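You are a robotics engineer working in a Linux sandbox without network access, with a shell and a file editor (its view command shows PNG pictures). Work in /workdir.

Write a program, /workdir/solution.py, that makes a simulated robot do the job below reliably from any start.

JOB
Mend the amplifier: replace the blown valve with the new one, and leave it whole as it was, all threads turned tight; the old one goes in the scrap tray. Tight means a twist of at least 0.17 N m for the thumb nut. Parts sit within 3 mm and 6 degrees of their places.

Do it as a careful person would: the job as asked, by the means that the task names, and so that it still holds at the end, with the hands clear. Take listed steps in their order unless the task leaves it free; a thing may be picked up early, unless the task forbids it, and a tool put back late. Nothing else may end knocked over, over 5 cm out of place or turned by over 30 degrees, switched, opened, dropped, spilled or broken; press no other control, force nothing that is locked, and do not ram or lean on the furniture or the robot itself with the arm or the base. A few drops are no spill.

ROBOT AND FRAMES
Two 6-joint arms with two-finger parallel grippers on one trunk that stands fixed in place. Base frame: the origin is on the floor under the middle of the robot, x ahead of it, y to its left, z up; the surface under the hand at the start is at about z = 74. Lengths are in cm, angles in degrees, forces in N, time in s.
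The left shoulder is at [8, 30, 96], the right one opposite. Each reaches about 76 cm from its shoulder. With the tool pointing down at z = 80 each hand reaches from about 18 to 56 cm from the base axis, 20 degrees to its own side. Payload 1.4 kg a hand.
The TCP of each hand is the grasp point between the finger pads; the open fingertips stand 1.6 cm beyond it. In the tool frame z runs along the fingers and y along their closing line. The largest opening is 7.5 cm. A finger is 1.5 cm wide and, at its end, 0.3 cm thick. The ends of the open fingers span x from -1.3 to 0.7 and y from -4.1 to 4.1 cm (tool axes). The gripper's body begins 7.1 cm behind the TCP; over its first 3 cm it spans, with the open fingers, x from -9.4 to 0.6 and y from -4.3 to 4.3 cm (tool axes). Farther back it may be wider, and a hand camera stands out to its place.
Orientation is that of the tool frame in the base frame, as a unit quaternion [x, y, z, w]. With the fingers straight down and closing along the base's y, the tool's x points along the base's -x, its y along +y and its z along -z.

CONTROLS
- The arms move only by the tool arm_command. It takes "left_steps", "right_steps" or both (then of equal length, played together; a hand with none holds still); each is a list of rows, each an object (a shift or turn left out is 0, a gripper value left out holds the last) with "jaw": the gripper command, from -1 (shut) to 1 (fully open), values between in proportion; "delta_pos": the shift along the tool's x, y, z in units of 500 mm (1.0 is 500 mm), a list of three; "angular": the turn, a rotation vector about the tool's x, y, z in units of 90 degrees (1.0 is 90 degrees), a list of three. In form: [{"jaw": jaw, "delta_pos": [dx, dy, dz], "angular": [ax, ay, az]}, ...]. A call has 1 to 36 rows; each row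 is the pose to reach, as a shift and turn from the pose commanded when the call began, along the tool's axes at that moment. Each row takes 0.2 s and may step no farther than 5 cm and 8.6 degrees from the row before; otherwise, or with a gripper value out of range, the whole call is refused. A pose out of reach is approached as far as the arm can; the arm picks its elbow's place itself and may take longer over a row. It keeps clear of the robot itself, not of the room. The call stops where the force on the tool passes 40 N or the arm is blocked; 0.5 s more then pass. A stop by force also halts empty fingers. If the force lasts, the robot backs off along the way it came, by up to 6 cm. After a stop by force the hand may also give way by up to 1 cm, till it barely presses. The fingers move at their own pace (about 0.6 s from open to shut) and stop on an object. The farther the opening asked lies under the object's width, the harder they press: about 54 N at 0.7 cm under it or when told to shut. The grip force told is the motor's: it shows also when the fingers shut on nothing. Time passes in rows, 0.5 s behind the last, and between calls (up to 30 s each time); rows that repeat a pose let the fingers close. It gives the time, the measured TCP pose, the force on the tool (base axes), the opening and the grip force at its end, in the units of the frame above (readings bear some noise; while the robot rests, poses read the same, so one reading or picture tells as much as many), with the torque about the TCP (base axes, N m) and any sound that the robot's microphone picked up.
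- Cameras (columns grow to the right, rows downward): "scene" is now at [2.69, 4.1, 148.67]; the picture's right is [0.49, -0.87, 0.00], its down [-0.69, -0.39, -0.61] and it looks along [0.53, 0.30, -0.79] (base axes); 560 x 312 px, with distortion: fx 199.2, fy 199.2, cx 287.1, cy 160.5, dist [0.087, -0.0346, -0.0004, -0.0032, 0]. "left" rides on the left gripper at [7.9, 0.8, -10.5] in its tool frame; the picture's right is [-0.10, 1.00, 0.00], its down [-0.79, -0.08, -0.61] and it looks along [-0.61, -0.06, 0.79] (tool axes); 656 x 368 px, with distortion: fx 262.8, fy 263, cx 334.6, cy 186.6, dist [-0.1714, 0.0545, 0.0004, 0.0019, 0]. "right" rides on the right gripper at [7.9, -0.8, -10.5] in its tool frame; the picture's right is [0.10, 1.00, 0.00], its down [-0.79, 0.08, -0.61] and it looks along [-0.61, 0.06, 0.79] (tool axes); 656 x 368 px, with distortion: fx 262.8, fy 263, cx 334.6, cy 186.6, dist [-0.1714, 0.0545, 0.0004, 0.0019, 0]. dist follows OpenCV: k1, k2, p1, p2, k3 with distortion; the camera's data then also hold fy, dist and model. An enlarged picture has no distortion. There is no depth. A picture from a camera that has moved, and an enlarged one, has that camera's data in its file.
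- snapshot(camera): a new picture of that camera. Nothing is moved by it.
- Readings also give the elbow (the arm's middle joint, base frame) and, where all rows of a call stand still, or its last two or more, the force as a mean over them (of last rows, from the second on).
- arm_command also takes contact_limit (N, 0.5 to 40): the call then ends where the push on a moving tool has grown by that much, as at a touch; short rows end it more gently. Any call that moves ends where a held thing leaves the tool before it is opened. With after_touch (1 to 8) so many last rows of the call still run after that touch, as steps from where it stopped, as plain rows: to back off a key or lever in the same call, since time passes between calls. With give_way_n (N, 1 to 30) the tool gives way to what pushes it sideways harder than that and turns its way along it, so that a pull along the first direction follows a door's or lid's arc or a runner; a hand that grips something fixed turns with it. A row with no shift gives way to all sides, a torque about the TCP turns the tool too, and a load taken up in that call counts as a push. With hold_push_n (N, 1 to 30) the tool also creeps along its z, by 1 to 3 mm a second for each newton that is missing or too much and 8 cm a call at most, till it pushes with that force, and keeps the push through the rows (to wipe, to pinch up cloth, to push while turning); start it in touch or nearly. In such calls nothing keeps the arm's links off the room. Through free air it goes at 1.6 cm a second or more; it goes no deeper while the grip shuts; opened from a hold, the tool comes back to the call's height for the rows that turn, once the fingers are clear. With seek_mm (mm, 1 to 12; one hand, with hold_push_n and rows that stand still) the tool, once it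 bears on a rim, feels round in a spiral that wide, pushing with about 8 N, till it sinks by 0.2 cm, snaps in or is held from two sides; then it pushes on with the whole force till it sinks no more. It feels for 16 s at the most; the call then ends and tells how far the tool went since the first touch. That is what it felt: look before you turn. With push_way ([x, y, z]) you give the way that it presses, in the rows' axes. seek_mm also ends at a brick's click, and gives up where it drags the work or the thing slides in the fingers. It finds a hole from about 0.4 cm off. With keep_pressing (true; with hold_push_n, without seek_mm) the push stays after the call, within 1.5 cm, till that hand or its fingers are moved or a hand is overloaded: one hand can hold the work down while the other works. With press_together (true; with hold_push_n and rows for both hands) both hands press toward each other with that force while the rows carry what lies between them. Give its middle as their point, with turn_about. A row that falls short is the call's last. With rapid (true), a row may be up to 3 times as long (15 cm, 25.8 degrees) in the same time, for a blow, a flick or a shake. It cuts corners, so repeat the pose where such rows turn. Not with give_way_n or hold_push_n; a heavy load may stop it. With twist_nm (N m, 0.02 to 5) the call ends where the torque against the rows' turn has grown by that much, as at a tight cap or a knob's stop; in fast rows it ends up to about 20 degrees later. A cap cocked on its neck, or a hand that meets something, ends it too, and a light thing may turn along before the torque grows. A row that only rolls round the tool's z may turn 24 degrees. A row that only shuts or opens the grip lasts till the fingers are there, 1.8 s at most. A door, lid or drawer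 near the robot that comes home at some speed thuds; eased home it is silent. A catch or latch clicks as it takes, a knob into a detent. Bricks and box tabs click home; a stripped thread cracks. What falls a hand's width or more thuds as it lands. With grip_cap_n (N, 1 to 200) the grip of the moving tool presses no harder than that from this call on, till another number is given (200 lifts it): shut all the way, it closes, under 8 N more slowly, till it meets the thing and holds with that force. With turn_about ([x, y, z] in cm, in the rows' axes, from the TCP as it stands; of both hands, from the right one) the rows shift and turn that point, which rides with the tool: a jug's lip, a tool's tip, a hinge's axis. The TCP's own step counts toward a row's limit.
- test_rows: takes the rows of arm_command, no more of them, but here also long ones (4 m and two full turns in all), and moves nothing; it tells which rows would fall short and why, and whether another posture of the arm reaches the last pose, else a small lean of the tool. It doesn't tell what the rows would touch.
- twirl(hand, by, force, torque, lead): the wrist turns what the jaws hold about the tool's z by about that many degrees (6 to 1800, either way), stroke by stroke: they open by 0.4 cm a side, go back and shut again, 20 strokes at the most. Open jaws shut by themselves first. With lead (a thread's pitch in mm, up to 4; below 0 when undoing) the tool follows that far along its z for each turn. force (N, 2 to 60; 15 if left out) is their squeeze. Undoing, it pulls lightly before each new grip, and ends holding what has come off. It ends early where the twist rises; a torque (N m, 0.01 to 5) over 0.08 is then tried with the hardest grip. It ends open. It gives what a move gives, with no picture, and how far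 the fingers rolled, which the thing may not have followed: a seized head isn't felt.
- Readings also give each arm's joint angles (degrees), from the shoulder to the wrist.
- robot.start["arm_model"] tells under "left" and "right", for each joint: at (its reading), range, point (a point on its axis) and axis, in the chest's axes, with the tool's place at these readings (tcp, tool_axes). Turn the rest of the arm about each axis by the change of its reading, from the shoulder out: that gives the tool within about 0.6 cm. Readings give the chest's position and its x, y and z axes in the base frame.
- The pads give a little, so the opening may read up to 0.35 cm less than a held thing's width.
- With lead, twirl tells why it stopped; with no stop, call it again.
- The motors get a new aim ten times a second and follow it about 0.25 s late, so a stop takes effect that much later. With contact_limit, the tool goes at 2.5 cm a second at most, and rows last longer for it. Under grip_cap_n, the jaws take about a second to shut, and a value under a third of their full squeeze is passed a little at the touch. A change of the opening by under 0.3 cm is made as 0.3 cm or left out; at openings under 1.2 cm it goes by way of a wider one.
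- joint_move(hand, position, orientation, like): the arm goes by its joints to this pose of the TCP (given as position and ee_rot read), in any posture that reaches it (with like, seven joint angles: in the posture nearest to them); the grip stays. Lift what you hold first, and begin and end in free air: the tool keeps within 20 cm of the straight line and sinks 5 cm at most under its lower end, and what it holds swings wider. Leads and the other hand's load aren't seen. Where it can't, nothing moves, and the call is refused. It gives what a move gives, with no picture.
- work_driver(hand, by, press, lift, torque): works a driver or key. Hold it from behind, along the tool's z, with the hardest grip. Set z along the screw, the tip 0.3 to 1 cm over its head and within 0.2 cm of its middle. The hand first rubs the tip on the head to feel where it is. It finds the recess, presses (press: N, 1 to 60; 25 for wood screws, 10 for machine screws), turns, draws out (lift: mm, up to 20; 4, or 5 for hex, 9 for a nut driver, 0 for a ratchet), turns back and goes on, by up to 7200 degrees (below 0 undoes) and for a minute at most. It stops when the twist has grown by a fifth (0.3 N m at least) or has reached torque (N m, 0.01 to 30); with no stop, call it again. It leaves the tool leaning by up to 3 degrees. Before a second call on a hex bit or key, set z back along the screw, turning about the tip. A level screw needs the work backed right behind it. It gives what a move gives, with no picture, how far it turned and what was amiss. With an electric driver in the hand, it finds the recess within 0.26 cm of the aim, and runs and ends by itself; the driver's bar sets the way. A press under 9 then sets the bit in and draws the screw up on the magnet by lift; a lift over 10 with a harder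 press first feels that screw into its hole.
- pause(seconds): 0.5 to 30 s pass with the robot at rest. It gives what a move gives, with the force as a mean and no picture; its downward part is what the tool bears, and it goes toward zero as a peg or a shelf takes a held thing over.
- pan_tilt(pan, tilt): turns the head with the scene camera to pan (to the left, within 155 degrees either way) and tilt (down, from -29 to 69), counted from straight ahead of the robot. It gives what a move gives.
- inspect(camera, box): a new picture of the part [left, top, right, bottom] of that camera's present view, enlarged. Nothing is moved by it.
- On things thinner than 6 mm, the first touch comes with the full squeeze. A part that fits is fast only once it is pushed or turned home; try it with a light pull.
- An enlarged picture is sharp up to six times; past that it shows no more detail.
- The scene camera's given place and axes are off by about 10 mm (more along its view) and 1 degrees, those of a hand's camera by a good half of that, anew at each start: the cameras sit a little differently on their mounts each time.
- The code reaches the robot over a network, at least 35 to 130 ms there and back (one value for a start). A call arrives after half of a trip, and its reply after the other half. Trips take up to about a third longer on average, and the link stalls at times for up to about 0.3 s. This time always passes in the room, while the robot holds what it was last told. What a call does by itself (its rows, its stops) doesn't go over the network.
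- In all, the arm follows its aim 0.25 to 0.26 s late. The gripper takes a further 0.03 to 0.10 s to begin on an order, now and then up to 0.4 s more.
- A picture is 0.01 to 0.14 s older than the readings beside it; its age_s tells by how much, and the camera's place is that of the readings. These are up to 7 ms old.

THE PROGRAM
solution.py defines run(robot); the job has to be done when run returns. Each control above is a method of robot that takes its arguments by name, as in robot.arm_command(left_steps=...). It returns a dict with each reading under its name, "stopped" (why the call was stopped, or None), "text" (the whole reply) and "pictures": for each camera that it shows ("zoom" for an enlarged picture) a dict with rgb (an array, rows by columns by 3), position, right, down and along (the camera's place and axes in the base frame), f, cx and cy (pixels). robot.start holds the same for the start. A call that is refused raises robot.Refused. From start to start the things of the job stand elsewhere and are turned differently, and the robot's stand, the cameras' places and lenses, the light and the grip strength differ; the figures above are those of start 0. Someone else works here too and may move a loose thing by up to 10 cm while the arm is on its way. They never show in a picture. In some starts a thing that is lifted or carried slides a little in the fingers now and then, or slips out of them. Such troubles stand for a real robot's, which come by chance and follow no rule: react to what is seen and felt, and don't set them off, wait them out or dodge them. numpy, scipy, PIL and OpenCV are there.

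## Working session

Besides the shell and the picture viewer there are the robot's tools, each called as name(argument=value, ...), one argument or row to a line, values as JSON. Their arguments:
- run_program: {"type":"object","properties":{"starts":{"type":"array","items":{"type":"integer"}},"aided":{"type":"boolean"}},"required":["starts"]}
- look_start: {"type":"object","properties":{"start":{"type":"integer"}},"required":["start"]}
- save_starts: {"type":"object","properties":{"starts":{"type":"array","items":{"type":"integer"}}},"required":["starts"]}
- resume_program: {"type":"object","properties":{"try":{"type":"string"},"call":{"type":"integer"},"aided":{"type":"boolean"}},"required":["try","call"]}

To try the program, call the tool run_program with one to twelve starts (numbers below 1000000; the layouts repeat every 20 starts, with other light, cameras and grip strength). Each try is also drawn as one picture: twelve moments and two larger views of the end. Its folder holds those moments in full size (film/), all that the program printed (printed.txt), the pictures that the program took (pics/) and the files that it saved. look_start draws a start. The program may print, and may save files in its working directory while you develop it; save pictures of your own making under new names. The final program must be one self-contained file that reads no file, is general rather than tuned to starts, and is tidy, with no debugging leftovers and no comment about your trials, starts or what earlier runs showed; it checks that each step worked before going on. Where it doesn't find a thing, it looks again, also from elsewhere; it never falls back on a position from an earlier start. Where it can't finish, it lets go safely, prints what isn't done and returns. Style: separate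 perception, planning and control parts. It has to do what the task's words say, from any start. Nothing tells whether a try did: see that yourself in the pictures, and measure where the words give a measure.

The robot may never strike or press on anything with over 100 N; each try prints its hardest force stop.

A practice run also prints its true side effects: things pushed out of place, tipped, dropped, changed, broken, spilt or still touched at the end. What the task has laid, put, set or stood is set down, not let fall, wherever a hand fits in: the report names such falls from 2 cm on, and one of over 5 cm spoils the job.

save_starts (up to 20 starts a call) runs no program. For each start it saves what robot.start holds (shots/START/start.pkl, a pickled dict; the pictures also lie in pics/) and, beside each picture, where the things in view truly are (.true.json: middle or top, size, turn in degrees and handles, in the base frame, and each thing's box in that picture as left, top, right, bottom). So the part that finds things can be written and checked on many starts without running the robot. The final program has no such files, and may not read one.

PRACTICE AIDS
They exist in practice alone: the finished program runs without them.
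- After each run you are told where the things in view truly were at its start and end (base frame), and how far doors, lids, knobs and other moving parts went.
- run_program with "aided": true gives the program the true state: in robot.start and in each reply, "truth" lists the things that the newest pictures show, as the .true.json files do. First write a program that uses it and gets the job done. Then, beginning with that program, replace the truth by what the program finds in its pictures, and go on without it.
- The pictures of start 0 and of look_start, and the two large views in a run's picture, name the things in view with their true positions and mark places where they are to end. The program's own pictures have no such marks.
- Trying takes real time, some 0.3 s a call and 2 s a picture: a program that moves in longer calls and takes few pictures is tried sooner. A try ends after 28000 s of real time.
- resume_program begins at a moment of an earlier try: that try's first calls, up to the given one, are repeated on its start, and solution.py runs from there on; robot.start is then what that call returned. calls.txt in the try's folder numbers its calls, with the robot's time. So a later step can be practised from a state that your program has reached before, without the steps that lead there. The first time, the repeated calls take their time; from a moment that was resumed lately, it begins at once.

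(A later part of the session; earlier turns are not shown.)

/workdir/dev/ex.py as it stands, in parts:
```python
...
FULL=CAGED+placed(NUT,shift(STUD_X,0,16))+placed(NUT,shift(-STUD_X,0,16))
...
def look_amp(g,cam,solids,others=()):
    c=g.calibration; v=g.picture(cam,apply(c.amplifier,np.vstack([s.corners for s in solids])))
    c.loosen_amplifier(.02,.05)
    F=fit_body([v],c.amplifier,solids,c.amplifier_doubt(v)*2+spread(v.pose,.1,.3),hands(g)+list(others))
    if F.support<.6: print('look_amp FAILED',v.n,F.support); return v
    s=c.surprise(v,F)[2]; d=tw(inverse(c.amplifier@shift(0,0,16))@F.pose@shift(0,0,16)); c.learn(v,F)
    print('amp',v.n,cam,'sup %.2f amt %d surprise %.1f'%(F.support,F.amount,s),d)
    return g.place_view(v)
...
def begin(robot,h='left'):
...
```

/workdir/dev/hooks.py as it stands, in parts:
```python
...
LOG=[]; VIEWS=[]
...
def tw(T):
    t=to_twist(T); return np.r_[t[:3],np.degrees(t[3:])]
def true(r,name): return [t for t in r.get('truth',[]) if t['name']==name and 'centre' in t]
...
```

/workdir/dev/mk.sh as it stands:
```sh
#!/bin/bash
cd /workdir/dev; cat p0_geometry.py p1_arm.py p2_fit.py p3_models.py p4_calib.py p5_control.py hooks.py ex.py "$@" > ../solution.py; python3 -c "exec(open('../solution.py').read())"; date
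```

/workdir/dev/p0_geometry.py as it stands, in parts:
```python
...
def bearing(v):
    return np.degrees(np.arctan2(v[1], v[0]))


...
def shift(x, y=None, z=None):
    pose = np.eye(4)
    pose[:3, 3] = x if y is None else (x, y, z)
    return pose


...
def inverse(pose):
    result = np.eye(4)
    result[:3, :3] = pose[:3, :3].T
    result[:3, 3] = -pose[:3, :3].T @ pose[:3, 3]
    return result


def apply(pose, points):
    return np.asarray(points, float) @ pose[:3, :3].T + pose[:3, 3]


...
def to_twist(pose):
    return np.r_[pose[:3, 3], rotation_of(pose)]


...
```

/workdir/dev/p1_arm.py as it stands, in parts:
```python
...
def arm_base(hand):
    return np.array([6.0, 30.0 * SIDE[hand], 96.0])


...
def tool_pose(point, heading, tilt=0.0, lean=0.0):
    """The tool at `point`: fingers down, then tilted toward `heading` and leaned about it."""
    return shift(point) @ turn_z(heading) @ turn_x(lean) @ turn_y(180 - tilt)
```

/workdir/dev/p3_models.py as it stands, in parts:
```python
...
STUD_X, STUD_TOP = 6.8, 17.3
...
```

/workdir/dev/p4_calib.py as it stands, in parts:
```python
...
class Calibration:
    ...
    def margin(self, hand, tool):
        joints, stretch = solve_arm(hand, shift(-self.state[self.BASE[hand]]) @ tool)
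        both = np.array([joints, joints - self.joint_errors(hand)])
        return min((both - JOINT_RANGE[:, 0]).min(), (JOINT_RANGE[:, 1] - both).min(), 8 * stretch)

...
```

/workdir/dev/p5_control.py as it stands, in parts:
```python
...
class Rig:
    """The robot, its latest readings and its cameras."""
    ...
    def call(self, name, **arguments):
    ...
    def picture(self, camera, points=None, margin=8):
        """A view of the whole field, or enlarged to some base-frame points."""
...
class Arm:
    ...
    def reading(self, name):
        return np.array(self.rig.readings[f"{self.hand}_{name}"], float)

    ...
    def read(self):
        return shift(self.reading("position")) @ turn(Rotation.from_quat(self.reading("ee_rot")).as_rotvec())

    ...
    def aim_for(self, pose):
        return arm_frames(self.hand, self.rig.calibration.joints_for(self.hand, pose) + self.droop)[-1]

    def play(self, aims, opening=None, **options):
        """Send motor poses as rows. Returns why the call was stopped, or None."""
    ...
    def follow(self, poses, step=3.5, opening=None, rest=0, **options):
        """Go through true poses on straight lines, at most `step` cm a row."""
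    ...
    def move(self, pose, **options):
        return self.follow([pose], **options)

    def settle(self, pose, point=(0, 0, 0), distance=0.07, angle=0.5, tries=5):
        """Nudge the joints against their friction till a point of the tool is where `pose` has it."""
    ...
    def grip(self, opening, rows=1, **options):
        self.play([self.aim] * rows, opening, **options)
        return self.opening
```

```bash
cd /workdir/dev; cat p4_calib.py p5_control.py hooks.py ex.py e4.py
```

```text
# =============================================================================
# Perception: what the readings get wrong, learned from pictures of the amplifier
# =============================================================================

class Calibration:
    """A Kalman filter over the arms' and the head camera's errors and the amplifier's place.

    Each arm has fixed joint offsets, joint slack that changes as it moves, and a small
    shift of its base. The hand cameras' mounts are measured against the fingers.
    """

    OFFSET = {"left": slice(0, 6), "right": slice(15, 21)}
    SLACK = {"left": slice(6, 12), "right": slice(21, 27)}
    BASE = {"left": slice(12, 15), "right": slice(27, 30)}
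    HEAD, AMPLIFIER, SIZE = slice(30, 36), slice(36, 40), 40
    SLACK_SIGMA = np.radians([0.12, 0.15, 0.15, 0.25, 0.25, 0.25])

    def __init__(self):
        sigma = np.zeros(self.SIZE)
        for hand in HANDS:
            sigma[self.OFFSET[hand]] = np.radians([1.0, 1.3, 1.3, 2.2, 2.2, 2.2])
            sigma[self.SLACK[hand]] = self.SLACK_SIGMA
            sigma[self.BASE[hand]] = 0.35
        sigma[self.HEAD] = np.r_[0.6, 0.6, 1.2, np.radians([0.7] * 3)]
        self.state, self.covariance = np.zeros(self.SIZE), np.diag(sigma ** 2)
        self.mount = dict(CAMERA_MOUNT)
        self.amplifier = None

    def place_amplifier(self, pose, distance=2.0, angle=4.0):
        self.amplifier = level(pose, TABLE)
        self.covariance[self.AMPLIFIER, :] = self.covariance[:, self.AMPLIFIER] = 0
        self.loosen_amplifier(distance, angle, 0.15)

    def loosen_amplifier(self, distance, angle, height=0.0):
        sigma = np.array([distance, distance, height, np.radians(angle)])
        self.covariance[self.AMPLIFIER, self.AMPLIFIER] += np.diag(sigma ** 2)

    def arm_moved(self, hand, travel):
        """The slack is forgotten as the joints turn by `travel` degrees."""
        slack, kept = self.SLACK[hand], np.exp(-0.1 - np.abs(travel) / 15)
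        self.state[slack] *= kept
        self.covariance[slack, :] *= kept[:, None]
        self.covariance[:, slack] *= kept
        self.covariance[slack, slack] += np.diag((1 - kept ** 2) * self.SLACK_SIGMA ** 2)

    def joint_errors(self, hand):
        return np.degrees(self.state[self.OFFSET[hand]] + self.state[self.SLACK[hand]])

    def true_tool(self, hand, read, joints):
        true = arm_frames(hand, joints + self.joint_errors(hand))[-1]
        return shift(self.state[self.BASE[hand]]) @ true @ inverse(arm_frames(hand, joints)[-1]) @ read

    def joints_for(self, hand, tool):
        """What the joints read when the tool truly stands at this pose."""
        return solve_arm(hand, shift(-self.state[self.BASE[hand]]) @ tool)[0] - self.joint_errors(hand)

    def margin(self, hand, tool):
        joints, stretch = solve_arm(hand, shift(-self.state[self.BASE[hand]]) @ tool)
        both = np.array([joints, joints - self.joint_errors(hand)])
        return min((both - JOINT_RANGE[:, 0]).min(), (JOINT_RANGE[:, 1] - both).min(), 8 * stretch)

    def true_camera(self, camera, reported, joints):
        if camera == "scene":
            return reported @ from_twist(self.state[self.HEAD])
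        return self.true_tool(camera, reported @ inverse(CAMERA_MOUNT[camera]), joints) @ self.mount[camera]

    def camera_jacobian(self, view):
        jacobian = np.zeros((6, self.SIZE))
        if view.camera == "scene":
            jacobian[:, self.HEAD] = adjoint(view.pose)
        else:
            twists = joint_twists(view.camera, view.joints + self.joint_errors(view.camera))
            jacobian[:, self.OFFSET[view.camera]] = jacobian[:, self.SLACK[view.camera]] = twists
            jacobian[:3, self.BASE[view.camera]] = np.eye(3)
        return jacobian

    def amplifier_jacobian(self, view):
        """How the amplifier seems to move, for this view, with each error."""
        jacobian = -self.camera_jacobian(view)
        jacobian[:, self.AMPLIFIER] = adjoint(self.amplifier)[:, [0, 1, 2, 5]]
        return jacobian

    def camera_doubt(self, view):
        jacobian = self.camera_jacobian(view)
        return jacobian @ self.covariance @ jacobian.T + spread(view.pose, 0.02, 0.1)

    def amplifier_doubt(self, view):
        jacobian = self.amplifier_jacobian(view)
        return jacobian @ self.covariance @ jacobian.T + spread(view.pose, 0.02, 0.1)

    def surprise(self, view, fit):
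        """The amplifier's seen displacement, its noise, and their ratio."""
        seen = adjoint(self.amplifier) @ to_twist(inverse(self.amplifier) @ fit.pose)
        noise = fit.covariance + spread(fit.pose @ shift(0, 0, 10), 0.015, 0.1)
        return seen, noise, np.sqrt(seen @ np.linalg.solve(self.amplifier_doubt(view) + noise, seen))

    def learn(self, view, fit):
        seen, noise, _ = self.surprise(view, fit)
        jacobian = self.amplifier_jacobian(view)
        gain = self.covariance @ jacobian.T @ np.linalg.inv(jacobian @ self.covariance @ jacobian.T + noise)
        self.state += gain @ seen
        keep = np.eye(self.SIZE) - gain @ jacobian
        self.covariance = keep @ self.covariance @ keep.T + gain @ noise @ gain.T
        *moved, turned = self.state[self.AMPLIFIER]
        self.amplifier = self.amplifier @ shift(moved) @ turn_z(np.degrees(turned))
        self.state[self.AMPLIFIER] = 0


# =============================================================================
# Control: the robot's calls, and moves to true poses
# =============================================================================

class Trouble(Exception):
    """A step did not work."""


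class Rig:
    """The robot, its latest readings and its cameras."""

    def __init__(self, robot):
        self.robot, self.readings = robot, dict(robot.start)
        self.lenses = dict(robot.start["pictures"])
        self.calibration = Calibration()
        self.arms = {hand: Arm(self, hand) for hand in HANDS}

    def call(self, name, **arguments):
        before = {hand: arm.joints for hand, arm in self.arms.items()}
        try:
            reply = getattr(self.robot, name)(**arguments)
        except self.robot.Refused as refusal:
            raise Trouble(f"the robot refused {name}: {refusal}") from refusal
        self.readings.update(reply)
        for hand, arm in self.arms.items():
            if np.abs(arm.joints - before[hand]).max() > 0.15:
                self.calibration.arm_moved(hand, arm.joints - before[hand])
        return reply

    def place_view(self, view):
        view.pose = self.calibration.true_camera(view.camera, view.reported, view.joints)
        return view

    def camera(self, camera):
        if camera == "scene":
            return self.calibration.true_camera(camera, camera_pose(self.lenses[camera]), None)
        return self.arms[camera].pose @ self.calibration.mount[camera]

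    def picture(self, camera, points=None, margin=8):
        """A view of the whole field, or enlarged to some base-frame points."""
        lens = self.lenses[camera]
        size = np.array(lens["rgb"].shape[1::-1], float)
        low, high = np.zeros(2), size
        if points is not None:
            local = apply(inverse(self.camera(camera)), points)
            flat = np.clip(local[:, :2] / np.maximum(local[:, 2:], 1), -1.5, 1.5)
            k1, k2 = lens.get("dist", (0, 0))[:2]
            square = (flat ** 2).sum(1, keepdims=True)
            pixels = lens["f"] * flat * (1 + k1 * square + k2 * square ** 2) + [lens["cx"], lens["cy"]]
            low, high = np.clip(pixels.min(0) - margin, 0, size), np.clip(pixels.max(0) + margin, 0, size)
            half = size * np.clip(((high - low) / size).max(), 1 / 6, 1) / 2
            middle = np.clip((low + high) / 2, half, size - half)
            low, high = middle - half, middle + half
        picture = self.call("inspect", camera=camera, box=[int(v) for v in np.rint(np.r_[low, high])])["pictures"]["zoom"]
        view = View(picture)
        view.camera, view.joints = camera, self.arms[camera].joints if camera in HANDS else None
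        return self.place_view(view)

    def face(self, point):
        """Turn the head toward a point."""
        ahead = np.asarray(point) - self.camera("scene")[:3, 3]
        tilt = np.degrees(np.arctan2(-ahead[2], np.hypot(*ahead[:2])))
        self.call("pan_tilt", pan=float(bearing(point)), tilt=float(np.clip(tilt, 20, 68)))
        self.lenses["scene"] = self.call("snapshot", camera="scene")["pictures"]["scene"]


class Arm:
    """One arm. Poses given to it are true ones; `aim` is what its motors were last told."""

    OPEN = 7.5
    FRICTION = np.array([0.12, 0.25, 0.25, 0.2, 0.2, 0.15])

    def __init__(self, rig, hand):
        self.rig, self.hand = rig, hand
        self.aim = self.read
        self.droop = np.zeros(6)

    def reading(self, name):
        return np.array(self.rig.readings[f"{self.hand}_{name}"], float)

    @property
    def read(self):
        return shift(self.reading("position")) @ turn(Rotation.from_quat(self.reading("ee_rot")).as_rotvec())

    @property
    def joints(self):
        q, side = self.reading("joint angles"), SIDE[self.hand]
        return np.array([-side * q[0], q[1], q[3], q[4], side * (q[5] - 90), -side * q[6]])

    @property
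    def pose(self):
        return self.rig.calibration.true_tool(self.hand, self.read, self.joints)

    @property
    def opening(self):
        return float(self.reading("width"))

    @property
    def force(self):
        return self.reading("contact_force")

    def aim_for(self, pose):
        return arm_frames(self.hand, self.rig.calibration.joints_for(self.hand, pose) + self.droop)[-1]

    def play(self, aims, opening=None, **options):
        """Send motor poses as rows. Returns why the call was stopped, or None."""
        for first in range(0, len(aims), 36):
            rows = []
            for aim in aims[first:first + 36]:
                twist = to_twist(inverse(self.aim) @ aim)
                rows.append({"delta_pos": (twist[:3] / 50).tolist(), "angular": (twist[3:] * 2 / np.pi).tolist()})
                if opening is not None:
                    rows[-1]["jaw"] = float(np.clip(2 * opening / self.OPEN - 1, -1, 1))
            stopped = self.rig.call("arm_command", **{self.hand + "_steps": rows}, **options)["stopped"]
            self.aim = self.read if stopped or "hold_push_n" in options or "give_way_n" in options else aim
            if stopped:
                return stopped
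        return None

    def follow(self, poses, step=3.5, opening=None, rest=0, **options):
        """Go through true poses on straight lines, at most `step` cm a row."""
        aims, last = [], self.aim
        for pose in poses:
            goal = self.aim_for(pose)
            twist = to_twist(inverse(last) @ goal)
            distance, angle = gap(last, goal)
            count = max(1, int(np.ceil(max(distance / step, angle / 8.2))))
            aims += [last @ from_twist(twist * (i + 1) / count) for i in range(count)]
            last = goal
        return self.play(aims + aims[-1:] * rest, opening, **options)

    def move(self, pose, **options):
        return self.follow([pose], **options)

    def settle(self, pose, point=(0, 0, 0), distance=0.07, angle=0.5, tries=5):
        """Nudge the joints against their friction till a point of the tool is where `pose` has it."""
        for _ in range(tries):
            now = self.pose
            if np.linalg.norm(apply(now, point) - apply(pose, point)) < distance and gap(now, pose)[1] < angle:
                return True
            calibration = self.rig.calibration
            missing = calibration.joints_for(self.hand, pose) - calibration.joints_for(self.hand, now)
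            told = solve_arm(self.hand, self.aim)[0] + 0.9 * missing
            self.droop = np.clip(told - calibration.joints_for(self.hand, pose), -1.5, 1.5)
            self.play([arm_frames(self.hand, told)[-1]])
        return False

    def grip(self, opening, rows=1, **options):
        self.play([self.aim] * rows, opening, **options)
        return self.opening


# ---- development hooks ----
import pickle,time,traceback
np.set_printoptions(precision=2,suppress=True,linewidth=170)
LOG=[]; VIEWS=[]
_call=Rig.call
def _logged(self,name,**k):
    r=_call(self,name,**k)
    LOG.append((name,k,{a:b for a,b in r.items() if a!='pictures'}))
    self.ncall=len(LOG)
    if r.get('stopped'): print('   [%d] stopped: %s'%(len(LOG),r['stopped']))
    for a in r:
        if 'sound' in a or 'heard' in a or 'microphone' in a: print('   [%d]'%len(LOG),a,r[a])
    return r
Rig.call=_logged
_pic=Rig.picture
def _logpic(self,camera,*a,**k):
    v=_pic(self,camera,*a,**k); v.n=len(LOG)
    VIEWS.append(dict(n=len(LOG),rgb=v.rgb.astype(np.uint8),f=v.f,centre=v.centre,pose=v.pose.copy(),reported=v.reported,camera=camera,joints=v.joints,
        tools={h:a.pose for h,a in self.arms.items()},openings={h:a.opening for h,a in self.arms.items()},amp=self.calibration.amplifier,mount=dict(self.calibration.mount),truth=LOG[-1][2].get('truth')))
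    return v
Rig.picture=_logpic
def tw(T):
    t=to_twist(T); return np.r_[t[:3],np.degrees(t[3:])]
def true(r,name): return [t for t in r.get('truth',[]) if t['name']==name and 'centre' in t]
def dump(): pickle.dump((LOG,VIEWS),open('log.pkl','wb'))
def extra(r): return [l for l in r['text'].split('\n') if not l.startswith(('left_','right_','chest','head','time_s','left joints','right joints'))]
def run(robot):
    try: experiment(robot)
    except Exception: traceback.print_exc(file=__import__('sys').stdout)
    dump()
def calib_fingers(g,h):
    v=g.picture(h,apply(g.arms[h].pose,[[1,-6,-4],[1,6,-4],[0,0,3]])); v.pose=CAMERA_MOUNT[h]
    F=fit_body([v],np.eye(4),finger_solids(g.arms[h].opening),spread(v.pose,(.4,.4,.7),.4),spacing=4)
    g.calibration.mount[h]=inverse(F.pose)@CAMERA_MOUNT[h]
    print('mount',h,round(F.support,2),tw(inverse(CAMERA_MOUNT[h])@g.calibration.mount[h]))
def placed(solids,T):
    out=[]
    for s in solids:
        if isinstance(s,Hull): out.append(Hull(apply(T,s.corners),s.colour,s.weight,s.bevel,s.creases))
        else: out.append(Cylinder(s.centre[0]+T[0,3],s.centre[1]+T[1,3],s.radius,s.z0+T[2,3],s.z1+T[2,3],s.colour,s.weight))
    return out
CAGED=CHASSIS+placed(CAGE,shift(0,0,DECK))+placed(SHIELD,shift(0,0,DECK))
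FULL=CAGED+placed(NUT,shift(STUD_X,0,16))+placed(NUT,shift(-STUD_X,0,16))
def hands(g): return [(a.pose,finger_solids(a.opening)) for a in g.arms.values()]
def look_amp(g,cam,solids,others=()):
    c=g.calibration; v=g.picture(cam,apply(c.amplifier,np.vstack([s.corners for s in solids])))
    c.loosen_amplifier(.02,.05)
    F=fit_body([v],c.amplifier,solids,c.amplifier_doubt(v)*2+spread(v.pose,.1,.3),hands(g)+list(others))
    if F.support<.6: print('look_amp FAILED',v.n,F.support); return v
    s=c.surprise(v,F)[2]; d=tw(inverse(c.amplifier@shift(0,0,16))@F.pose@shift(0,0,16)); c.learn(v,F)
    print('amp',v.n,cam,'sup %.2f amt %d surprise %.1f'%(F.support,F.amount,s),d)
    return g.place_view(v)
def look_part(g,cam,pose,solids,cov,others=(),name=''):
    v=g.picture(cam,apply(pose,np.vstack([s.corners for s in solids])),margin=20)
    F=fit_body([v],pose,solids,cov,hands(g)+list(others),spacing=5); F.view=v
    print(name,v.n,'sup %.2f amt %d'%(F.support,F.amount),'moved',tw(inverse(pose)@F.pose))
    return F
def begin(robot,h='left'):
    g=Rig(robot); a=g.arms[h]; c=g.calibration
    cage=true(robot.start,'guard cage')[0]; c.place_amplifier(shift(cage['centre'])@turn_z(cage['yaw']),.2,.5)
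    a.move(shift(0,0,11)@a.pose); calib_fingers(g,h)
    yaw=cage['yaw']+90
    for p,hd,t in (((0,3,26),0,20),((-3,2,25),-50,30),((3,2,25),40,30)):
        a.move(tool_pose(apply(c.amplifier,p),yaw+hd,t)); look_amp(g,h,FULL)
    print('errors',c.joint_errors(h),c.state[c.BASE[h]])
    return g,a,c,yaw
def experiment(robot):
    g,a,c,yaw=begin(robot); h='left'
    def nutpose(z=0): return c.amplifier@shift(-STUD_X,0,16+z)
    T=tool_pose(apply(nutpose(),(0,0,5)),yaw,0); a.move(T,opening=4.5); look_amp(g,h,FULL)
    F=look_part(g,h,nutpose(),NUT,spread(nutpose(),.2,.1),name='nut')
    T=tool_pose(apply(nutpose(),(0,0,1.85)),yaw,0); a.move(T,step=1); print(a.settle(T),tw(inverse(T)@a.pose))
    look_amp(g,h,FULL); print(a.settle(T),tw(inverse(T)@a.pose))
    print('grip',a.grip(0,grip_cap_n=20),a.reading('gripper_force'),tw(inverse(T)@a.pose))
    F=look_part(g,h,nutpose(),NUT,spread(nutpose(),.2,.1),name='nut'); g.picture('scene',apply(nutpose(),[[-5,-5,0],[5,5,5]]))
    for i in range(4):
        r=g.call('twirl',hand=h,by=-360,force=25,lead=-1.5); print(r['time_s'],extra(r),a.opening,tw(inverse(T)@a.pose),a.force)
        F=look_part(g,h,nutpose(),NUT,spread(nutpose(),(.1,.1,.5),.1),name='nut'); print([(t['centre'],t['yaw'],t['tilt']) for t in true(g.readings,'thumb nut')])
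        if a.opening<2.6: break
```

```bash
cd /workdir; cat runs/007_start0/printed.txt | head -60; cat runs/007_start0/calls.txt | head -50; cat dev/dbg.py; cat mont.py; ls runs/007_start0 runs/007_start0/film; cat shots/0/pics/*scene*.true.json | head -c 3500
```

```text
mount left 0.95 [ 0.18  0.1  -0.76 -0.23 -0.24 -0.43]
amp 4 left sup 0.92 amt 476 surprise 3.1 [ 1.16  0.27  0.33  1.81 -4.38  1.24]
amp 6 left sup 0.88 amt 629 surprise 1.4 [ 0.04  0.09  0.15 -0.09 -0.32  0.04]
amp 8 left sup 0.93 amt 584 surprise 1.0 [-0.11 -0.12 -0.1  -0.27  0.13  0.11]
errors [-0.53  0.91  0.08  2.15  2.6   1.88] [ 0.54 -0.44  0.35]
amp 10 left sup 0.92 amt 804 surprise 2.6 [-0.08 -0.2  -0.11 -0.08 -0.18 -0.08]
nut 11 sup 0.80 amt 186 moved [-0.03 -0.01  0.02  0.01  0.    0.  ]
False [-0.06  0.02  0.05  0.05 -0.08  0.06]
amp 18 left sup 0.89 amt 780 surprise 1.3 [-0.06 -0.01 -0.07  0.02 -0.05  0.07]
True [-0.05 -0.03 -0.03  0.06 -0.09  0.08]
grip 2.42 16.5 [ 0.01 -0.01 -0.02  0.04  0.13 -0.03]
nut 20 sup 0.63 amt 139 moved [-0.04 -0.06 -0.02  0.    0.   -0.  ]
90.5 ['fingers rolled: -11.0', 'strokes: 3'] 7.49 [  -0.08   -0.08    0.65   -0.98    1.71 -100.64] [-1.4  0.7  0.2]
nut 23 sup 0.81 amt 210 moved [-0.08 -0.14 -0.06 -0.01 -0.    0.  ]
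[([43.0, 20.0, 90.6], -74.0, 0), ([44.5, 6.5, 90.6], -83.0, 0)]
   [24] stopped: the arm has no room for the strokes
143.1 ['fingers rolled: -3.0', 'strokes: 3', 'stopped: the arm has no room for the strokes'] 6.01 [   0.03    0.18    1.73   -1.18    2.65 -101.39] [-4.5 -1.1  0.2]
nut 25 sup 0.79 amt 212 moved [-0.14 -0.11 -0.08 -0.02  0.    0.  ]
[([43.0, 20.0, 90.6], -74.0, 0), ([44.5, 6.5, 90.6], -83.0, 0)]
   [26] stopped: the arm has no room for the strokes
194.7 ['fingers rolled: -3.0', 'strokes: 3', 'stopped: the arm has no room for the strokes'] 6.01 [   0.08    0.4     3.17   -2.05    3.72 -101.03] [0.2 0.1 0.2]
nut 27 sup 0.77 amt 217 moved [-0.1  -0.13 -0.11  0.    0.01 -0.  ]
[([43.0, 20.0, 90.6], -74.0, 0), ([44.5, 6.5, 90.6], -83.0, 0)]
   [28] stopped: the arm has no room for the strokes
245.7 ['fingers rolled: -3.0', 'strokes: 3', 'stopped: the arm has no room for the strokes'] 5.97 [   0.07    0.54    3.38   -1.15    4.03 -102.3 ] [1.2 0.3 1.4]
nut 29 sup 0.72 amt 204 moved [-0.09 -0.12 -0.11 -0.    0.01 -0.  ]
[([43.0, 20.0, 90.6], -74.0, 0), ([44.5, 6.5, 90.6], -83.0, 0)]
1 1.4 s arm_command
2 1.4 s inspect
3 3.3 s arm_command
4 3.4 s inspect
5 5.8 s arm_command
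6 5.9 s inspect
7 9.3 s arm_command
8 9.4 s inspect
9 11.5 s arm_command
10 11.6 s inspect
11 12.0 s inspect
12 13.5 s arm_command
13 14.4 s arm_command
14 15.2 s arm_command
15 15.9 s arm_command
16 16.7 s arm_command
17 17.5 s arm_command
18 17.6 s inspect
19 20.7 s arm_command
20 20.8 s inspect
21 20.9 s inspect
22 90.5 s twirl
23 90.6 s inspect
24 143.1 s twirl
25 143.2 s inspect
26 194.7 s twirl
27 194.8 s inspect
28 245.7 s twirl
29 245.7 s inspect
import pickle,glob,os,sys,time
np.set_printoptions(precision=2,suppress=True,linewidth=170)
def overlay(view,bodies,others=(),scale=2,gamma=0.6,spacing=4,crop=None,text=None,flip=False):
    im=(255*(np.clip(view.rgb,0,255)/255)**gamma).astype(np.uint8)[...,::-1]
    im=np.ascontiguousarray(cv2.resize(im,None,fx=scale,fy=scale,interpolation=cv2.INTER_CUBIC))
    for k,(p,s) in enumerate(bodies):
        e=Edges(view,p,s,list(others)+[b for j,b in enumerate(bodies) if j!=k],spacing)
        for q,sg in zip(e.pixels,e.signed):
            cv2.circle(im,tuple(np.rint(((q+.5)*scale-.5)*16).astype(int).tolist()),10,(0,255,0) if sg else (255,255,0),-1,cv2.LINE_AA,4)
    if crop is not None: im=np.ascontiguousarray(im[int(crop[1]*scale):int(crop[3]*scale),int(crop[0]*scale):int(crop[2]*scale)])
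    if flip: im=np.ascontiguousarray(im[::-1,::-1])
    if text: cv2.putText(im,text,(4,16),0,0.55,(0,255,255),1)
    return im
def sheet(ims,cols=2,out='/workdir/pics/a.png'):
    h=max(i.shape[0] for i in ims); w=max(i.shape[1] for i in ims); o=[]
    for i in ims:
        c=np.zeros((h,w,3),np.uint8); c[:i.shape[0],:i.shape[1]]=i; o.append(c)
    while len(o)%cols: o.append(o[0]*0)
    cv2.imwrite(out,np.vstack([np.hstack(o[i:i+cols]) for i in range(0,len(o),cols)]))
def tw(T):
    t=to_twist(T); return np.r_[t[:3],np.degrees(t[3:])]
def true(r,name): return [t for t in r.get('truth',[]) if t['name']==name and 'centre' in t]
def true_amp(r):
    c=true(r,'guard cage')[0]; a=true(r,'valve amplifier')[0]
    return shift(c['centre'][0],c['centre'][1],74)@turn_z(c['yaw'])
import sys,cv2,numpy as np
def mont(files,out,cols=2,scale=1.0):
    ims=[cv2.imread(f) for f in files]
    h=max(i.shape[0] for i in ims); w=max(i.shape[1] for i in ims)
    o=[]
    for f,i in zip(files,ims):
        c=np.zeros((h,w,3),np.uint8); c[:i.shape[0],:i.shape[1]]=i
        c=cv2.resize(c,None,fx=scale,fy=scale,interpolation=cv2.INTER_CUBIC if scale>1 else cv2.INTER_AREA)
        cv2.putText(c,f.split('/')[-1][:-4],(4,14),0,0.5,(0,255,255),1)
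        o.append(c)
    while len(o)%cols: o.append(o[0]*0)
    cv2.imwrite(out,np.vstack([np.hstack(o[i:i+cols]) for i in range(0,len(o),cols)]))
if __name__=='__main__':
    mont(sys.argv[4:],sys.argv[1],int(sys.argv[2]),float(sys.argv[3]))
runs/007_start0:
calls.txt
film
film.png
log.pkl
pics
printed.txt
solution.py

runs/007_start0/film:
00_0s.png
01_6s.png
02_6s.png
03_12s.png
04_17s.png
05_90s.png
06_90s.png
07_143s.png
08_195s.png
09_246s.png
10_246s.png
11_246s.png
{"time_s": 0.0, "things": [{"name": "valve amplifier", "centre": [47.5, 13.7, 82.6], "size": [24.0, 15.6, 17.3], "yaw": -83.0, "tilt": 0, "foot_top_z": [74.0, 91.3], "box": [290, 152, 359, 210]}, {"name": "guard cage", "centre": [43.8, 13.2, 85.7], "size": [17.0, 5.6, 12.6], "yaw": -83.0, "tilt": 0, "foot_top_z": [79.4, 92.0], "box": [300, 157, 352, 199]}, {"name": "new valve", "centre": [65.1, 4.6, 75.5], "size": [3.2, 3.2, 8.0], "yaw": -152.0, "tilt": 92, "foot_top_z": [73.5, 77.5], "box": [350, 158, 368, 166]}, {"name": "valve shield", "centre": [43.7, 13.2, 83.8], "size": [4.1, 4.1, 8.8], "yaw": -83.0, "tilt": 0, "foot_top_z": [79.4, 88.2], "box": [317, 177, 330, 189]}, {"name": "thumb nut", "centre": [43.0, 20.0, 90.6], "size": [2.5, 2.4, 1.3], "yaw": -83.0, "tilt": 0, "foot_top_z": [90.0, 91.3], "box": [304, 159, 312, 166]}, {"name": "thumb nut", "centre": [44.5, 6.5, 90.6], "size": [2.5, 2.4, 1.3], "yaw": -83.0, "tilt": 0, "foot_top_z": [90.0, 91.3], "box": [341, 171, 350, 179]}, {"name": "scrap tray", "top": [50.8, -8.6, 74.4], "size": [12.2, 9.2], "yaw": -76.0}, {"name": "transistor", "centre": [49.7, -35.0, 74.7], "size": [1.0, 1.0, 1.4], "yaw": -90.0, "tilt": 0, "foot_top_z": [74.0, 75.4]}, {"name": "transistor", "centre": [43.7, -41.2, 74.7], "size": [1.0, 1.0, 1.4], "yaw": -90.0, "tilt": 0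, "foot_top_z": [74.0, 75.4], "box": [478, 267, 485, 272]}, {"name": "yellow potentiometer", "centre": [49.7, -41.2, 75.7], "size": [1.6, 1.6, 3.4], "yaw": -90.0, "tilt": 0, "foot_top_z": [74.0, 77.4], "box": [478, 248, 487, 255]}, {"name": "white jack socket", "centre": [55.7, -34.8, 74.7], "size": [2.1, 1.5, 1.5], "yaw": -90.0, "tilt": 0, "foot_top_z": [74.0, 75.5]}, {"name": "pedal battery", "centre": [42.7, -48.2, 74.8], "size": [4.8, 2.6, 1.7], "yaw": -90.0, "tilt": 0, "foot_top_z": [74.0, 75.7], "box": [497, 276, 519, 295]}, {"name": "black jack socket", "centre": [61.7, -35.2, 74.7], "size": [2.1, 1.5, 1.5], "yaw": -90.0, "tilt": 0, "foot_top_z": [74.0, 75.5]}, {"name": "circuit board", "centre": [54.2, -48.2, 75.6], "size": [5.2, 10.5, 0.6], "yaw": -90.0, "tilt": 0, "foot_top_z": [75.3, 75.9], "box": [499, 258, 520, 270]}, {"name": "parts rest", "centre": [54.2, -48.2, 74.6], "size": [4.8, 11.2, 1.3], "yaw": -90.0, "tilt": 0, "foot_top_z": [74.0, 75.3], "box": [497, 260, 508, 268]}, {"name": "scrap tray", "centre": [50.8, -8.6, 75.5], "size": [13.0, 10.0, 3.0], "yaw": 104.0, "tilt": 0, "foot_top_z": [74.0, 77.0], "box": [361, 185, 401, 219]}]}
```

View /workdir/start0/pics/000_scene.png

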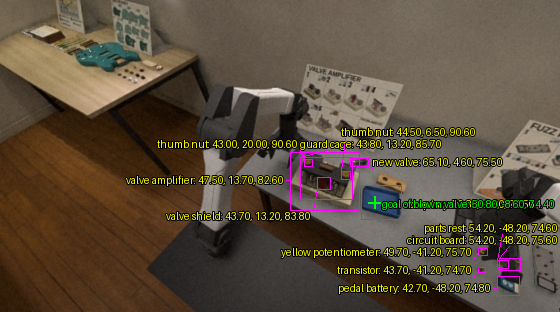

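```bash
cd /workdir/dev; cat >> hooks.py <<'EOF'
import base64,copy,zlib
def save_state(g,name,**more):
    d=dict(cal=g.calibration.__dict__,aims={h:a.aim for h,a in g.arms.items()},droops={h:a.droop for h,a in g.arms.items()},more=more,
           lenses={k:{a:(b if a!='rgb' else b.shape) for a,b in v.items()} for k,v in g.lenses.items()})
    open('state_%s.txt'%name,'w').write(base64.b64encode(zlib.compress(pickle.dumps(d))).decode()); print('STATE',name,'at call',len(LOG))
def load_state(robot,text):
    d=pickle.loads(zlib.decompress(base64.b64decode(text)))
    robot.start.setdefault('pictures',{}); g=Rig(robot); g.calibration.__dict__.update(d['cal'])
    g.lenses={k:{a:(b if a!='rgb' else np.zeros(b,np.uint8)) for a,b in v.items()} for k,v in d['lenses'].items()}
    for h,a in g.arms.items(): a.aim=d['aims'][h]; a.droop=d['droops'][h]
    return g,d['more']
EOF
cat >> ex.py <<'EOF'
PINCH=np.array([-0.1,0,0.9])
def nut_grip(foot,heading,tilt,clear=0.25):
    t=np.radians(tilt); low=max(z*np.cos(t)+x*np.sin(t) for x,z in ((.72,1.37),(-.48,1.55)))
    up=clear+low-(PINCH[2]*np.cos(t)+PINCH[0]*np.sin(t))
    return tool_pose(np.asarray(foot)+[0,0,up],heading,tilt)@shift(-PINCH)
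def stroke_range(c,h,foot,tilt):
    h0=bearing(foot-arm_base(h)); hs=h0+np.arange(-130,131,5)
    ok=np.array([min(c.margin(h,nut_grip(foot+[0,0,z],x,tilt)) for z in (0,1.5))>3 for x in hs])
    lab,n=ndimage.label(ok)
    if not n: return None
    k=np.argmax(np.bincount(lab)[1:])+1; r=hs[lab==k]; return r[0],r[-1]
def nuts(g): return [(t['centre'],t['yaw'],t['tilt']) for t in true(g.readings,'thumb nut')]
def st(a): return 't %.1f F %s T %s w %.2f g %.1f'%(a.rig.readings['time_s'],a.force,a.reading('torque'),a.opening,a.reading('gripper_force'))
EOF
cat > e5.py <<'EOF'
def experiment(robot):
    g,a,c,yaw=begin(robot); h='left'
    foot=lambda z=0: apply(c.amplifier,(-STUD_X,0,16+z))
    tilt=15; lo,hi=stroke_range(c,h,foot(),tilt); print('range',lo,hi,[stroke_range(c,h,foot(),t) for t in (0,10,20,30)])
    mid=(lo+hi)/2; lo,hi=mid-90,mid+90
    a.move(nut_grip(foot(3),lo,tilt),opening=3.6); look_amp(g,h,FULL)
    T=nut_grip(foot(),lo,tilt); a.move(T,step=1); look_amp(g,h,FULL); T=nut_grip(foot(),lo,tilt); print(a.settle(T),tw(inverse(T)@a.pose))
    save_state(g,'a',yaw=yaw,lo=lo,hi=hi)
    z=0; z0=min(nuts(g),key=lambda n:np.linalg.norm(n[0]-foot()))[0][2]
    for i in range(5):
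        a.grip(0); print('grip',st(a))
        for part in ((lo+10,),(lo+20,),np.arange(lo+28,hi+1,8)) if i==0 else (np.arange(lo+4,hi+1,8),):
            a.follow([nut_grip(foot(z),x,tilt) for x in part]); print(' turn',st(a),tw(inverse(nut_grip(foot(z),part[-1],tilt))@a.pose),nuts(g))
        a.grip(3.6); g.picture(h,foot()+np.array([[-2,-2,0],[2,2,2]])); print(' open',st(a),nuts(g))
        z=min(nuts(g),key=lambda n:np.linalg.norm(n[0]-foot()))[0][2]-z0
        a.follow([nut_grip(foot(z),x,tilt) for x in np.arange(hi-4,lo-1,-8)]); print(' back',st(a),tw(inverse(nut_grip(foot(z),lo,tilt))@a.pose),nuts(g))
        save_state(g,'b%d'%i,yaw=yaw,lo=lo,hi=hi,z0=z0)
EOF
./mk.sh e5.py
```

```text
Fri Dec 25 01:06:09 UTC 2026
```

run_program(
  starts=[0],
  aided=true,
)

```text
start 0: the program ran to its end; ended at 81 s after 41 calls; force stops 0; side effects: none; picture: runs/008_start0/film.png
truly, at the start (base frame, cm): valve amplifier middle [47.5, 13.7, 82.6], turned -83.0 degrees; guard cage middle [43.8, 13.2, 85.7], turned -83.0 degrees; new valve middle [65.1, 4.6, 75.5], turned -152.0 degrees; valve shield middle [43.7, 13.2, 83.8], turned -83.0 degrees; thumb nut middle [43.0, 20.0, 90.6], turned -83.0 degrees; thumb nut middle [44.5, 6.5, 90.6], turned -83.0 degrees; scrap tray top [50.8, -8.6, 74.4], turned -76.0 degrees; transistor middle [49.7, -35.0, 74.7], turned -90.0 degrees; transistor middle [43.7, -41.2, 74.7], turned -90.0 degrees; yellow potentiometer middle [49.7, -41.2, 75.7], turned -90.0 degrees; white jack socket middle [55.7, -34.8, 74.7], turned -90.0 degrees; pedal battery middle [42.7, -48.2, 74.8], turned -90.0 degrees; black jack socket middle [61.7, -35.2, 74.7], turned -90.0 degrees; circuit board middle [54.2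, -48.2, 75.6], turned -90.0 degrees; parts rest middle [54.2, -48.2, 74.6], turned -90.0 degrees; scrap tray middle [50.8, -8.6, 75.5], turned 104.0 degrees
truly, at the end (base frame, cm): valve amplifier middle [47.5, 13.7, 82.6], turned -83.0 degrees; guard cage middle [43.8, 13.2, 85.7], turned -83.0 degrees; new valve middle [65.1, 4.6, 75.5], turned -152.0 degrees; valve shield middle [43.7, 13.2, 83.8], turned -83.0 degrees; thumb nut middle [43.0, 20.0, 90.9], turned 100.0 degrees; thumb nut middle [44.5, 6.5, 90.6], turned -83.0 degrees; scrap tray top [50.8, -8.6, 74.4], turned -76.0 degrees; transistor middle [49.7, -35.0, 74.7], turned -90.0 degrees; transistor middle [43.7, -41.2, 74.7], turned -90.0 degrees; yellow potentiometer middle [49.7, -41.2, 75.7], turned -90.0 degrees; white jack socket middle [55.7, -34.8, 74.7], turned -90.0 degrees; pedal battery middle [42.7, -48.2, 74.8], turned -90.0 degrees; black jack socket middle [61.7, -35.2, 74.7], turned -90.0 degrees; circuit board middle [54.2, -48.2, 75.6], turned -90.0 degrees; parts rest middle [54.2, -48.2, 74.6], turned -90.0 degrees; scrap tray middle [50.8, -8.6, 75.5], turned 104.0 degrees
  1.2] T [ 0.06 -0.01 -0.08] w 3.59 g 0.1 [([43.0, 20.0, 90.7], 97.0, 0), ([44.5, 6.5, 90.6], -83.0, 0)]
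 back t 31.6 F [2.5 0.4 1.8] T [0.04 0.   0.01] w 3.59 g 0.2 [-0.18 -0.04  0.15 -0.28 -0.35 -0.01] [([43.0, 20.0, 90.7], 97.0, 0), ([44.5, 6.5, 90.6], -83.0, 0)]
STATE b0 at call 21
grip t 32.6 F [-2.   0.3  0.4] T [-0.04 -0.08 -0.01] w 2.38 g 54.0
 turn t 37.8 F [-7.9  2.1 -0.1] T [ 0.04 -0.27 -0.03] w 2.38 g 53.8 [0.1  0.12 0.1  0.03 0.2  0.38] [([43.0, 20.0, 90.7], -82.0, 0), ([44.5, 6.5, 90.6], -83.0, 0)]
 open t 38.8 F [-2.3  1.  -0.2] T [-0.01 -0.03  0.  ] w 3.59 g 0.1 [([43.0, 20.0, 90.7], -82.0, 0), ([44.5, 6.5, 90.6], -83.0, 0)]
 back t 44.0 F [ 6.6 -2.6  2.8] T [0.05 0.07 0.13] w 3.59 g 0.4 [ 0.13 -0.03  0.06 -0.3  -0.11 -0.09] [([43.0, 20.0, 90.7], -82.0, 0), ([44.5, 6.5, 90.6], -83.0, 0)]
STATE b1 at call 26
grip t 45.0 F [-2.5  0.4 -0.3] T [0.05 0.03 0.01] w 2.38 g 54.3
 turn t 50.3 F [-9.9  2.7  0.8] T [-0.03 -0.31 -0.08] w 2.38 g 53.8 [ 0.1   0.17  0.1  -0.03  0.47  0.46] [([43.0, 20.0, 90.8], 98.0, 0), ([44.5, 6.5, 90.6], -83.0, 0)]
 open t 51.3 F [ 0.6 -0.3  0.7] T [ 0.01  0.03 -0.06] w 3.59 g 0.1 [([43.0, 20.0, 90.8], 98.0, 0), ([44.5, 6.5, 90.6], -83.0, 0)]
 back t 56.5 F [-6.   1.  -2.1] T [ 0.08 -0.08  0.07] w 3.59 g 0.1 [-0.05 -0.1   0.22  0.03 -0.49  0.2 ] [([43.0, 20.0, 90.8], 98.0, 0), ([44.5, 6.5, 90.6], -83.0, 0)]
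STATE b2 at call 31
grip t 57.5 F [ 0.2 -0.6  0.2] T [ 0.03  0.14 -0.01] w 2.38 g 54.0
 turn t 62.7 F [-9.   2.8 -0.1] T [-0.05 -0.33 -0.12] w 2.38 g 53.8 [-0.02  0.15  0.2   0.01  0.38  0.38] [([43.0, 20.0, 90.8], -81.0, 0), ([44.5, 6.5, 90.6], -83.0, 0)]
 open t 63.7 F [-2.   0.7  0.4] T [-0.01  0.04  0.  ] w 3.55 g 0.0 [([43.0, 20.0, 90.8], -81.0, 0), ([44.5, 6.5, 90.6], -83.0, 0)]
 back t 69.0 F [-5.   0.3 -1.1] T [ 0.02 -0.03  0.08] w 3.55 g 0.2 [-0.02 -0.2   0.24 -0.02 -0.23  0.12] [([43.0, 20.0, 90.8], -81.0, 0), ([44.5, 6.5, 90.6], -83.0, 0)]
STATE b3 at call 36
grip t 70.0 F [-2.4 -0.2 -0.4] T [ 0.06 -0.3   0.04] w 2.38 g 53.9
 turn t 75.2 F [-9.1  2.5 -0.5] T [ 0.05 -0.33 -0.07] w 2.38 g 53.8 [-0.09  0.14  0.21  0.05  0.28  0.21] [([43.0, 20.0, 90.9], 100.0, 0), ([44.5, 6.5, 90.6], -83.0, 0)]
 open t 76.1 F [-2.2  1.2  0.1] T [ 0.04 -0.03 -0.05] w 3.55 g 0.0 [([43.0, 20.0, 90.9], 100.0, 0), ([44.5, 6.5, 90.6], -83.0, 0)]
 back t 81.4 F [-7.7 -0.2 -2.3] T [ 0.05 -0.06  0.08] w 3.55 g 0.0 [-0.05 -0.04  0.37 -0.01 -0.22  0.12] [([43.0, 20.0, 90.9], 100.0, 0), ([44.5, 6.5, 90.6], -83.0, 0)]
STATE b4 at call 41
```

```bash
cd /workdir; head -16 runs/008_start0/printed.txt; ls runs/008_start0; python3 - <<'EOF'
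import pickle
L,V=pickle.load(open('runs/008_start0/log.pkl','rb'))
print(L[-2][2]['text'][:2500])
print(L[-2][2].keys())
print([t for t in L[-2][2]['truth'] if 'nut' in t['name']])
EOF
```

```text
mount left 0.95 [ 0.18  0.1  -0.76 -0.23 -0.24 -0.43]
amp 4 left sup 0.92 amt 476 surprise 3.1 [ 1.16  0.27  0.33  1.81 -4.38  1.24]
amp 6 left sup 0.88 amt 618 surprise 1.5 [ 0.02  0.1   0.13 -0.11 -0.34  0.11]
amp 8 left sup 0.91 amt 569 surprise 1.0 [-0.05 -0.16 -0.09 -0.25  0.2  -0.05]
errors [-0.43  0.85  0.1   2.2   2.57  1.86] [ 0.56 -0.45  0.32]
range -125.05420558590404 94.94579441409596 [(np.float64(-135.05420558590404), np.float64(99.94579441409596)), (np.float64(-130.05420558590404), np.float64(94.94579441409596)), (np.float64(-125.05420558590404), np.float64(89.94579441409596)), (np.float64(-115.05420558590404), np.float64(84.94579441409596))]
amp 10 left sup 0.83 amt 468 surprise 1.9 [ 0.08 -0.25 -0.08 -0.43 -0.28 -0.01]
amp 12 left sup 0.83 amt 442 surprise 0.9 [-0.   -0.03 -0.02  0.   -0.09  0.1 ]
True [ 0.03 -0.01 -0.03 -0.08 -0.05 -0.15]
STATE a at call 14
grip t 18.8 F [-2.7  0.7  2. ] T [ 0.03 -0.22 -0.04] w 2.38 g 54.4
 turn t 19.8 F [11.1 -1.2  5.3] T [ 0.03  0.52 -0.14] w 2.38 g 53.9 [-0.16  0.04 -0.04 -0.22 -0.05  0.56] [([43.0, 20.0, 90.6], -73.0, 0), ([44.5, 6.5, 90.6], -83.0, 0)]
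 turn t 20.8 F [ 4.1 -0.3  2.6] T [ 0.13  0.27 -0.09] w 2.38 g 54.1 [-0.05  0.06 -0.01  0.02 -0.2   0.61] [([43.0, 20.0, 90.7], -64.0, 0), ([44.5, 6.5, 90.6], -83.0, 0)]
 turn t 25.4 F [ 2.5 -1.4  3.4] T [ 0.07  0.23 -0.1 ] w 2.38 g 54.4 [-0.03  0.06 -0.06  0.67  0.19  0.68] [([43.0, 20.0, 90.7], 97.0, 0), ([44.5, 6.5, 90.6], -83.0, 0)]
 open t 26.3 F [-2.1  0.7  1.2] T [ 0.06 -0.01 -0.08] w 3.59 g 0.1 [([43.0, 20.0, 90.7], 97.0, 0), ([44.5, 6.5, 90.6], -83.0, 0)]
 back t 31.6 F [2.5 0.4 1.8] T [0.04 0.   0.01] w 3.59 g 0.2 [-0.18 -0.04  0.15 -0.28 -0.35 -0.01] [([43.0, 20.0, 90.7], 97.0, 0), ([44.5, 6.5, 90.6], -83.0, 0)]
calls.txt
film
film.png
log.pkl
pics
printed.txt
solution.py
state_a.txt
state_b0.txt
state_b1.txt
state_b2.txt
state_b3.txt
state_b4.txt
3.41 times; it has an f, cx and cy of its own
dict_keys(['stopped', 'text', '3.41 times; it has an f, cx and cy of its own', 'truth'])
[{'name': 'thumb nut', 'centre': [43.0, 20.0, 90.9], 'size': [2.5, 2.4, 1.3], 'yaw': 100.0, 'tilt': 0, 'foot_top_z': [90.2, 91.5]}, {'name': 'thumb nut', 'centre': [44.5, 6.5, 90.6], 'size': [2.5, 2.4, 1.3], 'yaw': -83.0, 'tilt': 0, 'foot_top_z': [90.0, 91.3]}]
```

```bash
cd /workdir/dev; cat > mkr.sh <<'EOF'
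#!/bin/bash
# mkr.sh statefile exp.py
cd /workdir/dev; (echo "STATE='$(cat $1)'") > _state.py; shift; ./mk.sh _state.py "$@"
EOF
chmod +x mkr.sh
python3 - <<'EOF'
import re
s=open('p5_control.py').read()
old=s[s.index("    def play(self"):s.index("    def follow(self")]
new='''    def play(self, aims, opening=None, **options):
        """Send motor poses as rows, with one opening or one for each. Returns why it was stopped."""
        openings = opening if isinstance(opening, list) else [opening] * len(aims)
        for first in range(0, len(aims), 36):
            rows = []
            for aim, width in zip(aims[first:first + 36], openings[first:]):
                twist = to_twist(inverse(self.aim) @ aim)
                rows.append({"delta_pos": (twist[:3] / 50).tolist(), "angular": (twist[3:] * 2 / np.pi).tolist()})
                if width is not None:
                    rows[-1]["jaw"] = float(np.clip(2 * width / self.OPEN - 1, -1, 1))
            stopped = self.rig.call("arm_command", **{self.hand + "_steps": rows}, **options)["stopped"]
            self.aim = self.read if stopped or "hold_push_n" in options or "give_way_n" in options else aim
            if stopped:
                return stopped
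        return None

'''
open('p5_control.py','w').write(s.replace(old,new))
EOF
cat > e6.py <<'EOF'
def experiment(robot):
    g,m=load_state(robot,STATE); h='left'; a=g.arms[h]; c=g.calibration; yaw=m['yaw']
    foot=lambda z=0: apply(c.amplifier,(-STUD_X,0,16+z))
    tilt=15; lo,hi=m['lo']-15,m['hi']+15; z=0.25; a.droop*=0
    A=lambda z,x: a.aim_for(nut_grip(foot(z),x,tilt))
    a.move(nut_grip(foot(z),lo,tilt)); t0=time.time()
    for i in range(22):
        xs=np.linspace(lo,hi,10); dz=0.1*(hi-lo)/360
        aims=[]; op=[]
        if i: aims+=[A(z,hi)]*2+[A(z,x) for x in xs[::-1][1:]]+[A(z,lo)]; op+=[3.6]*len(aims)
        aims+=[A(z,lo)]*2+[A(z+dz*k/9,x) for k,x in enumerate(xs)][1:]; z+=dz
        aims+=[A(z+0.3,hi)]; op+=[1.5]*(len(aims)-len(op))
        a.play(aims,op,rapid=True)
        e=(inverse(nut_grip(foot(z),hi,tilt))@a.pose); dzz=apply(a.pose,PINCH)-apply(nut_grip(foot(z),hi,tilt),PINCH)
        print(i,'z %.2f'%z,st(a),dzz,nuts(g)[0],true(g.readings,'thumb nut')[0]['foot_top_z'],'wall %.0f'%(time.time()-t0))
        save_state(g,'c%d'%i,yaw=yaw,lo=lo,hi=hi,z=z)
        if true(g.readings,'thumb nut')[0]['foot_top_z'][0]-90>z+0.15: break
    g.picture(h,foot()+np.array([[-3,-3,0],[3,3,3]]))
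    a.move(nut_grip(foot(z+3),hi,tilt),step=.5,contact_limit=10); print(st(a),nuts(g))
    g.picture(h,foot()+np.array([[-3,-3,0],[3,3,5]]))
    save_state(g,'d',yaw=yaw,lo=lo,hi=hi,z=z)
EOF
./mkr.sh ../runs/008_start0/state_b4.txt e6.py
```

```text
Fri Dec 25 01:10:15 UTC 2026
```

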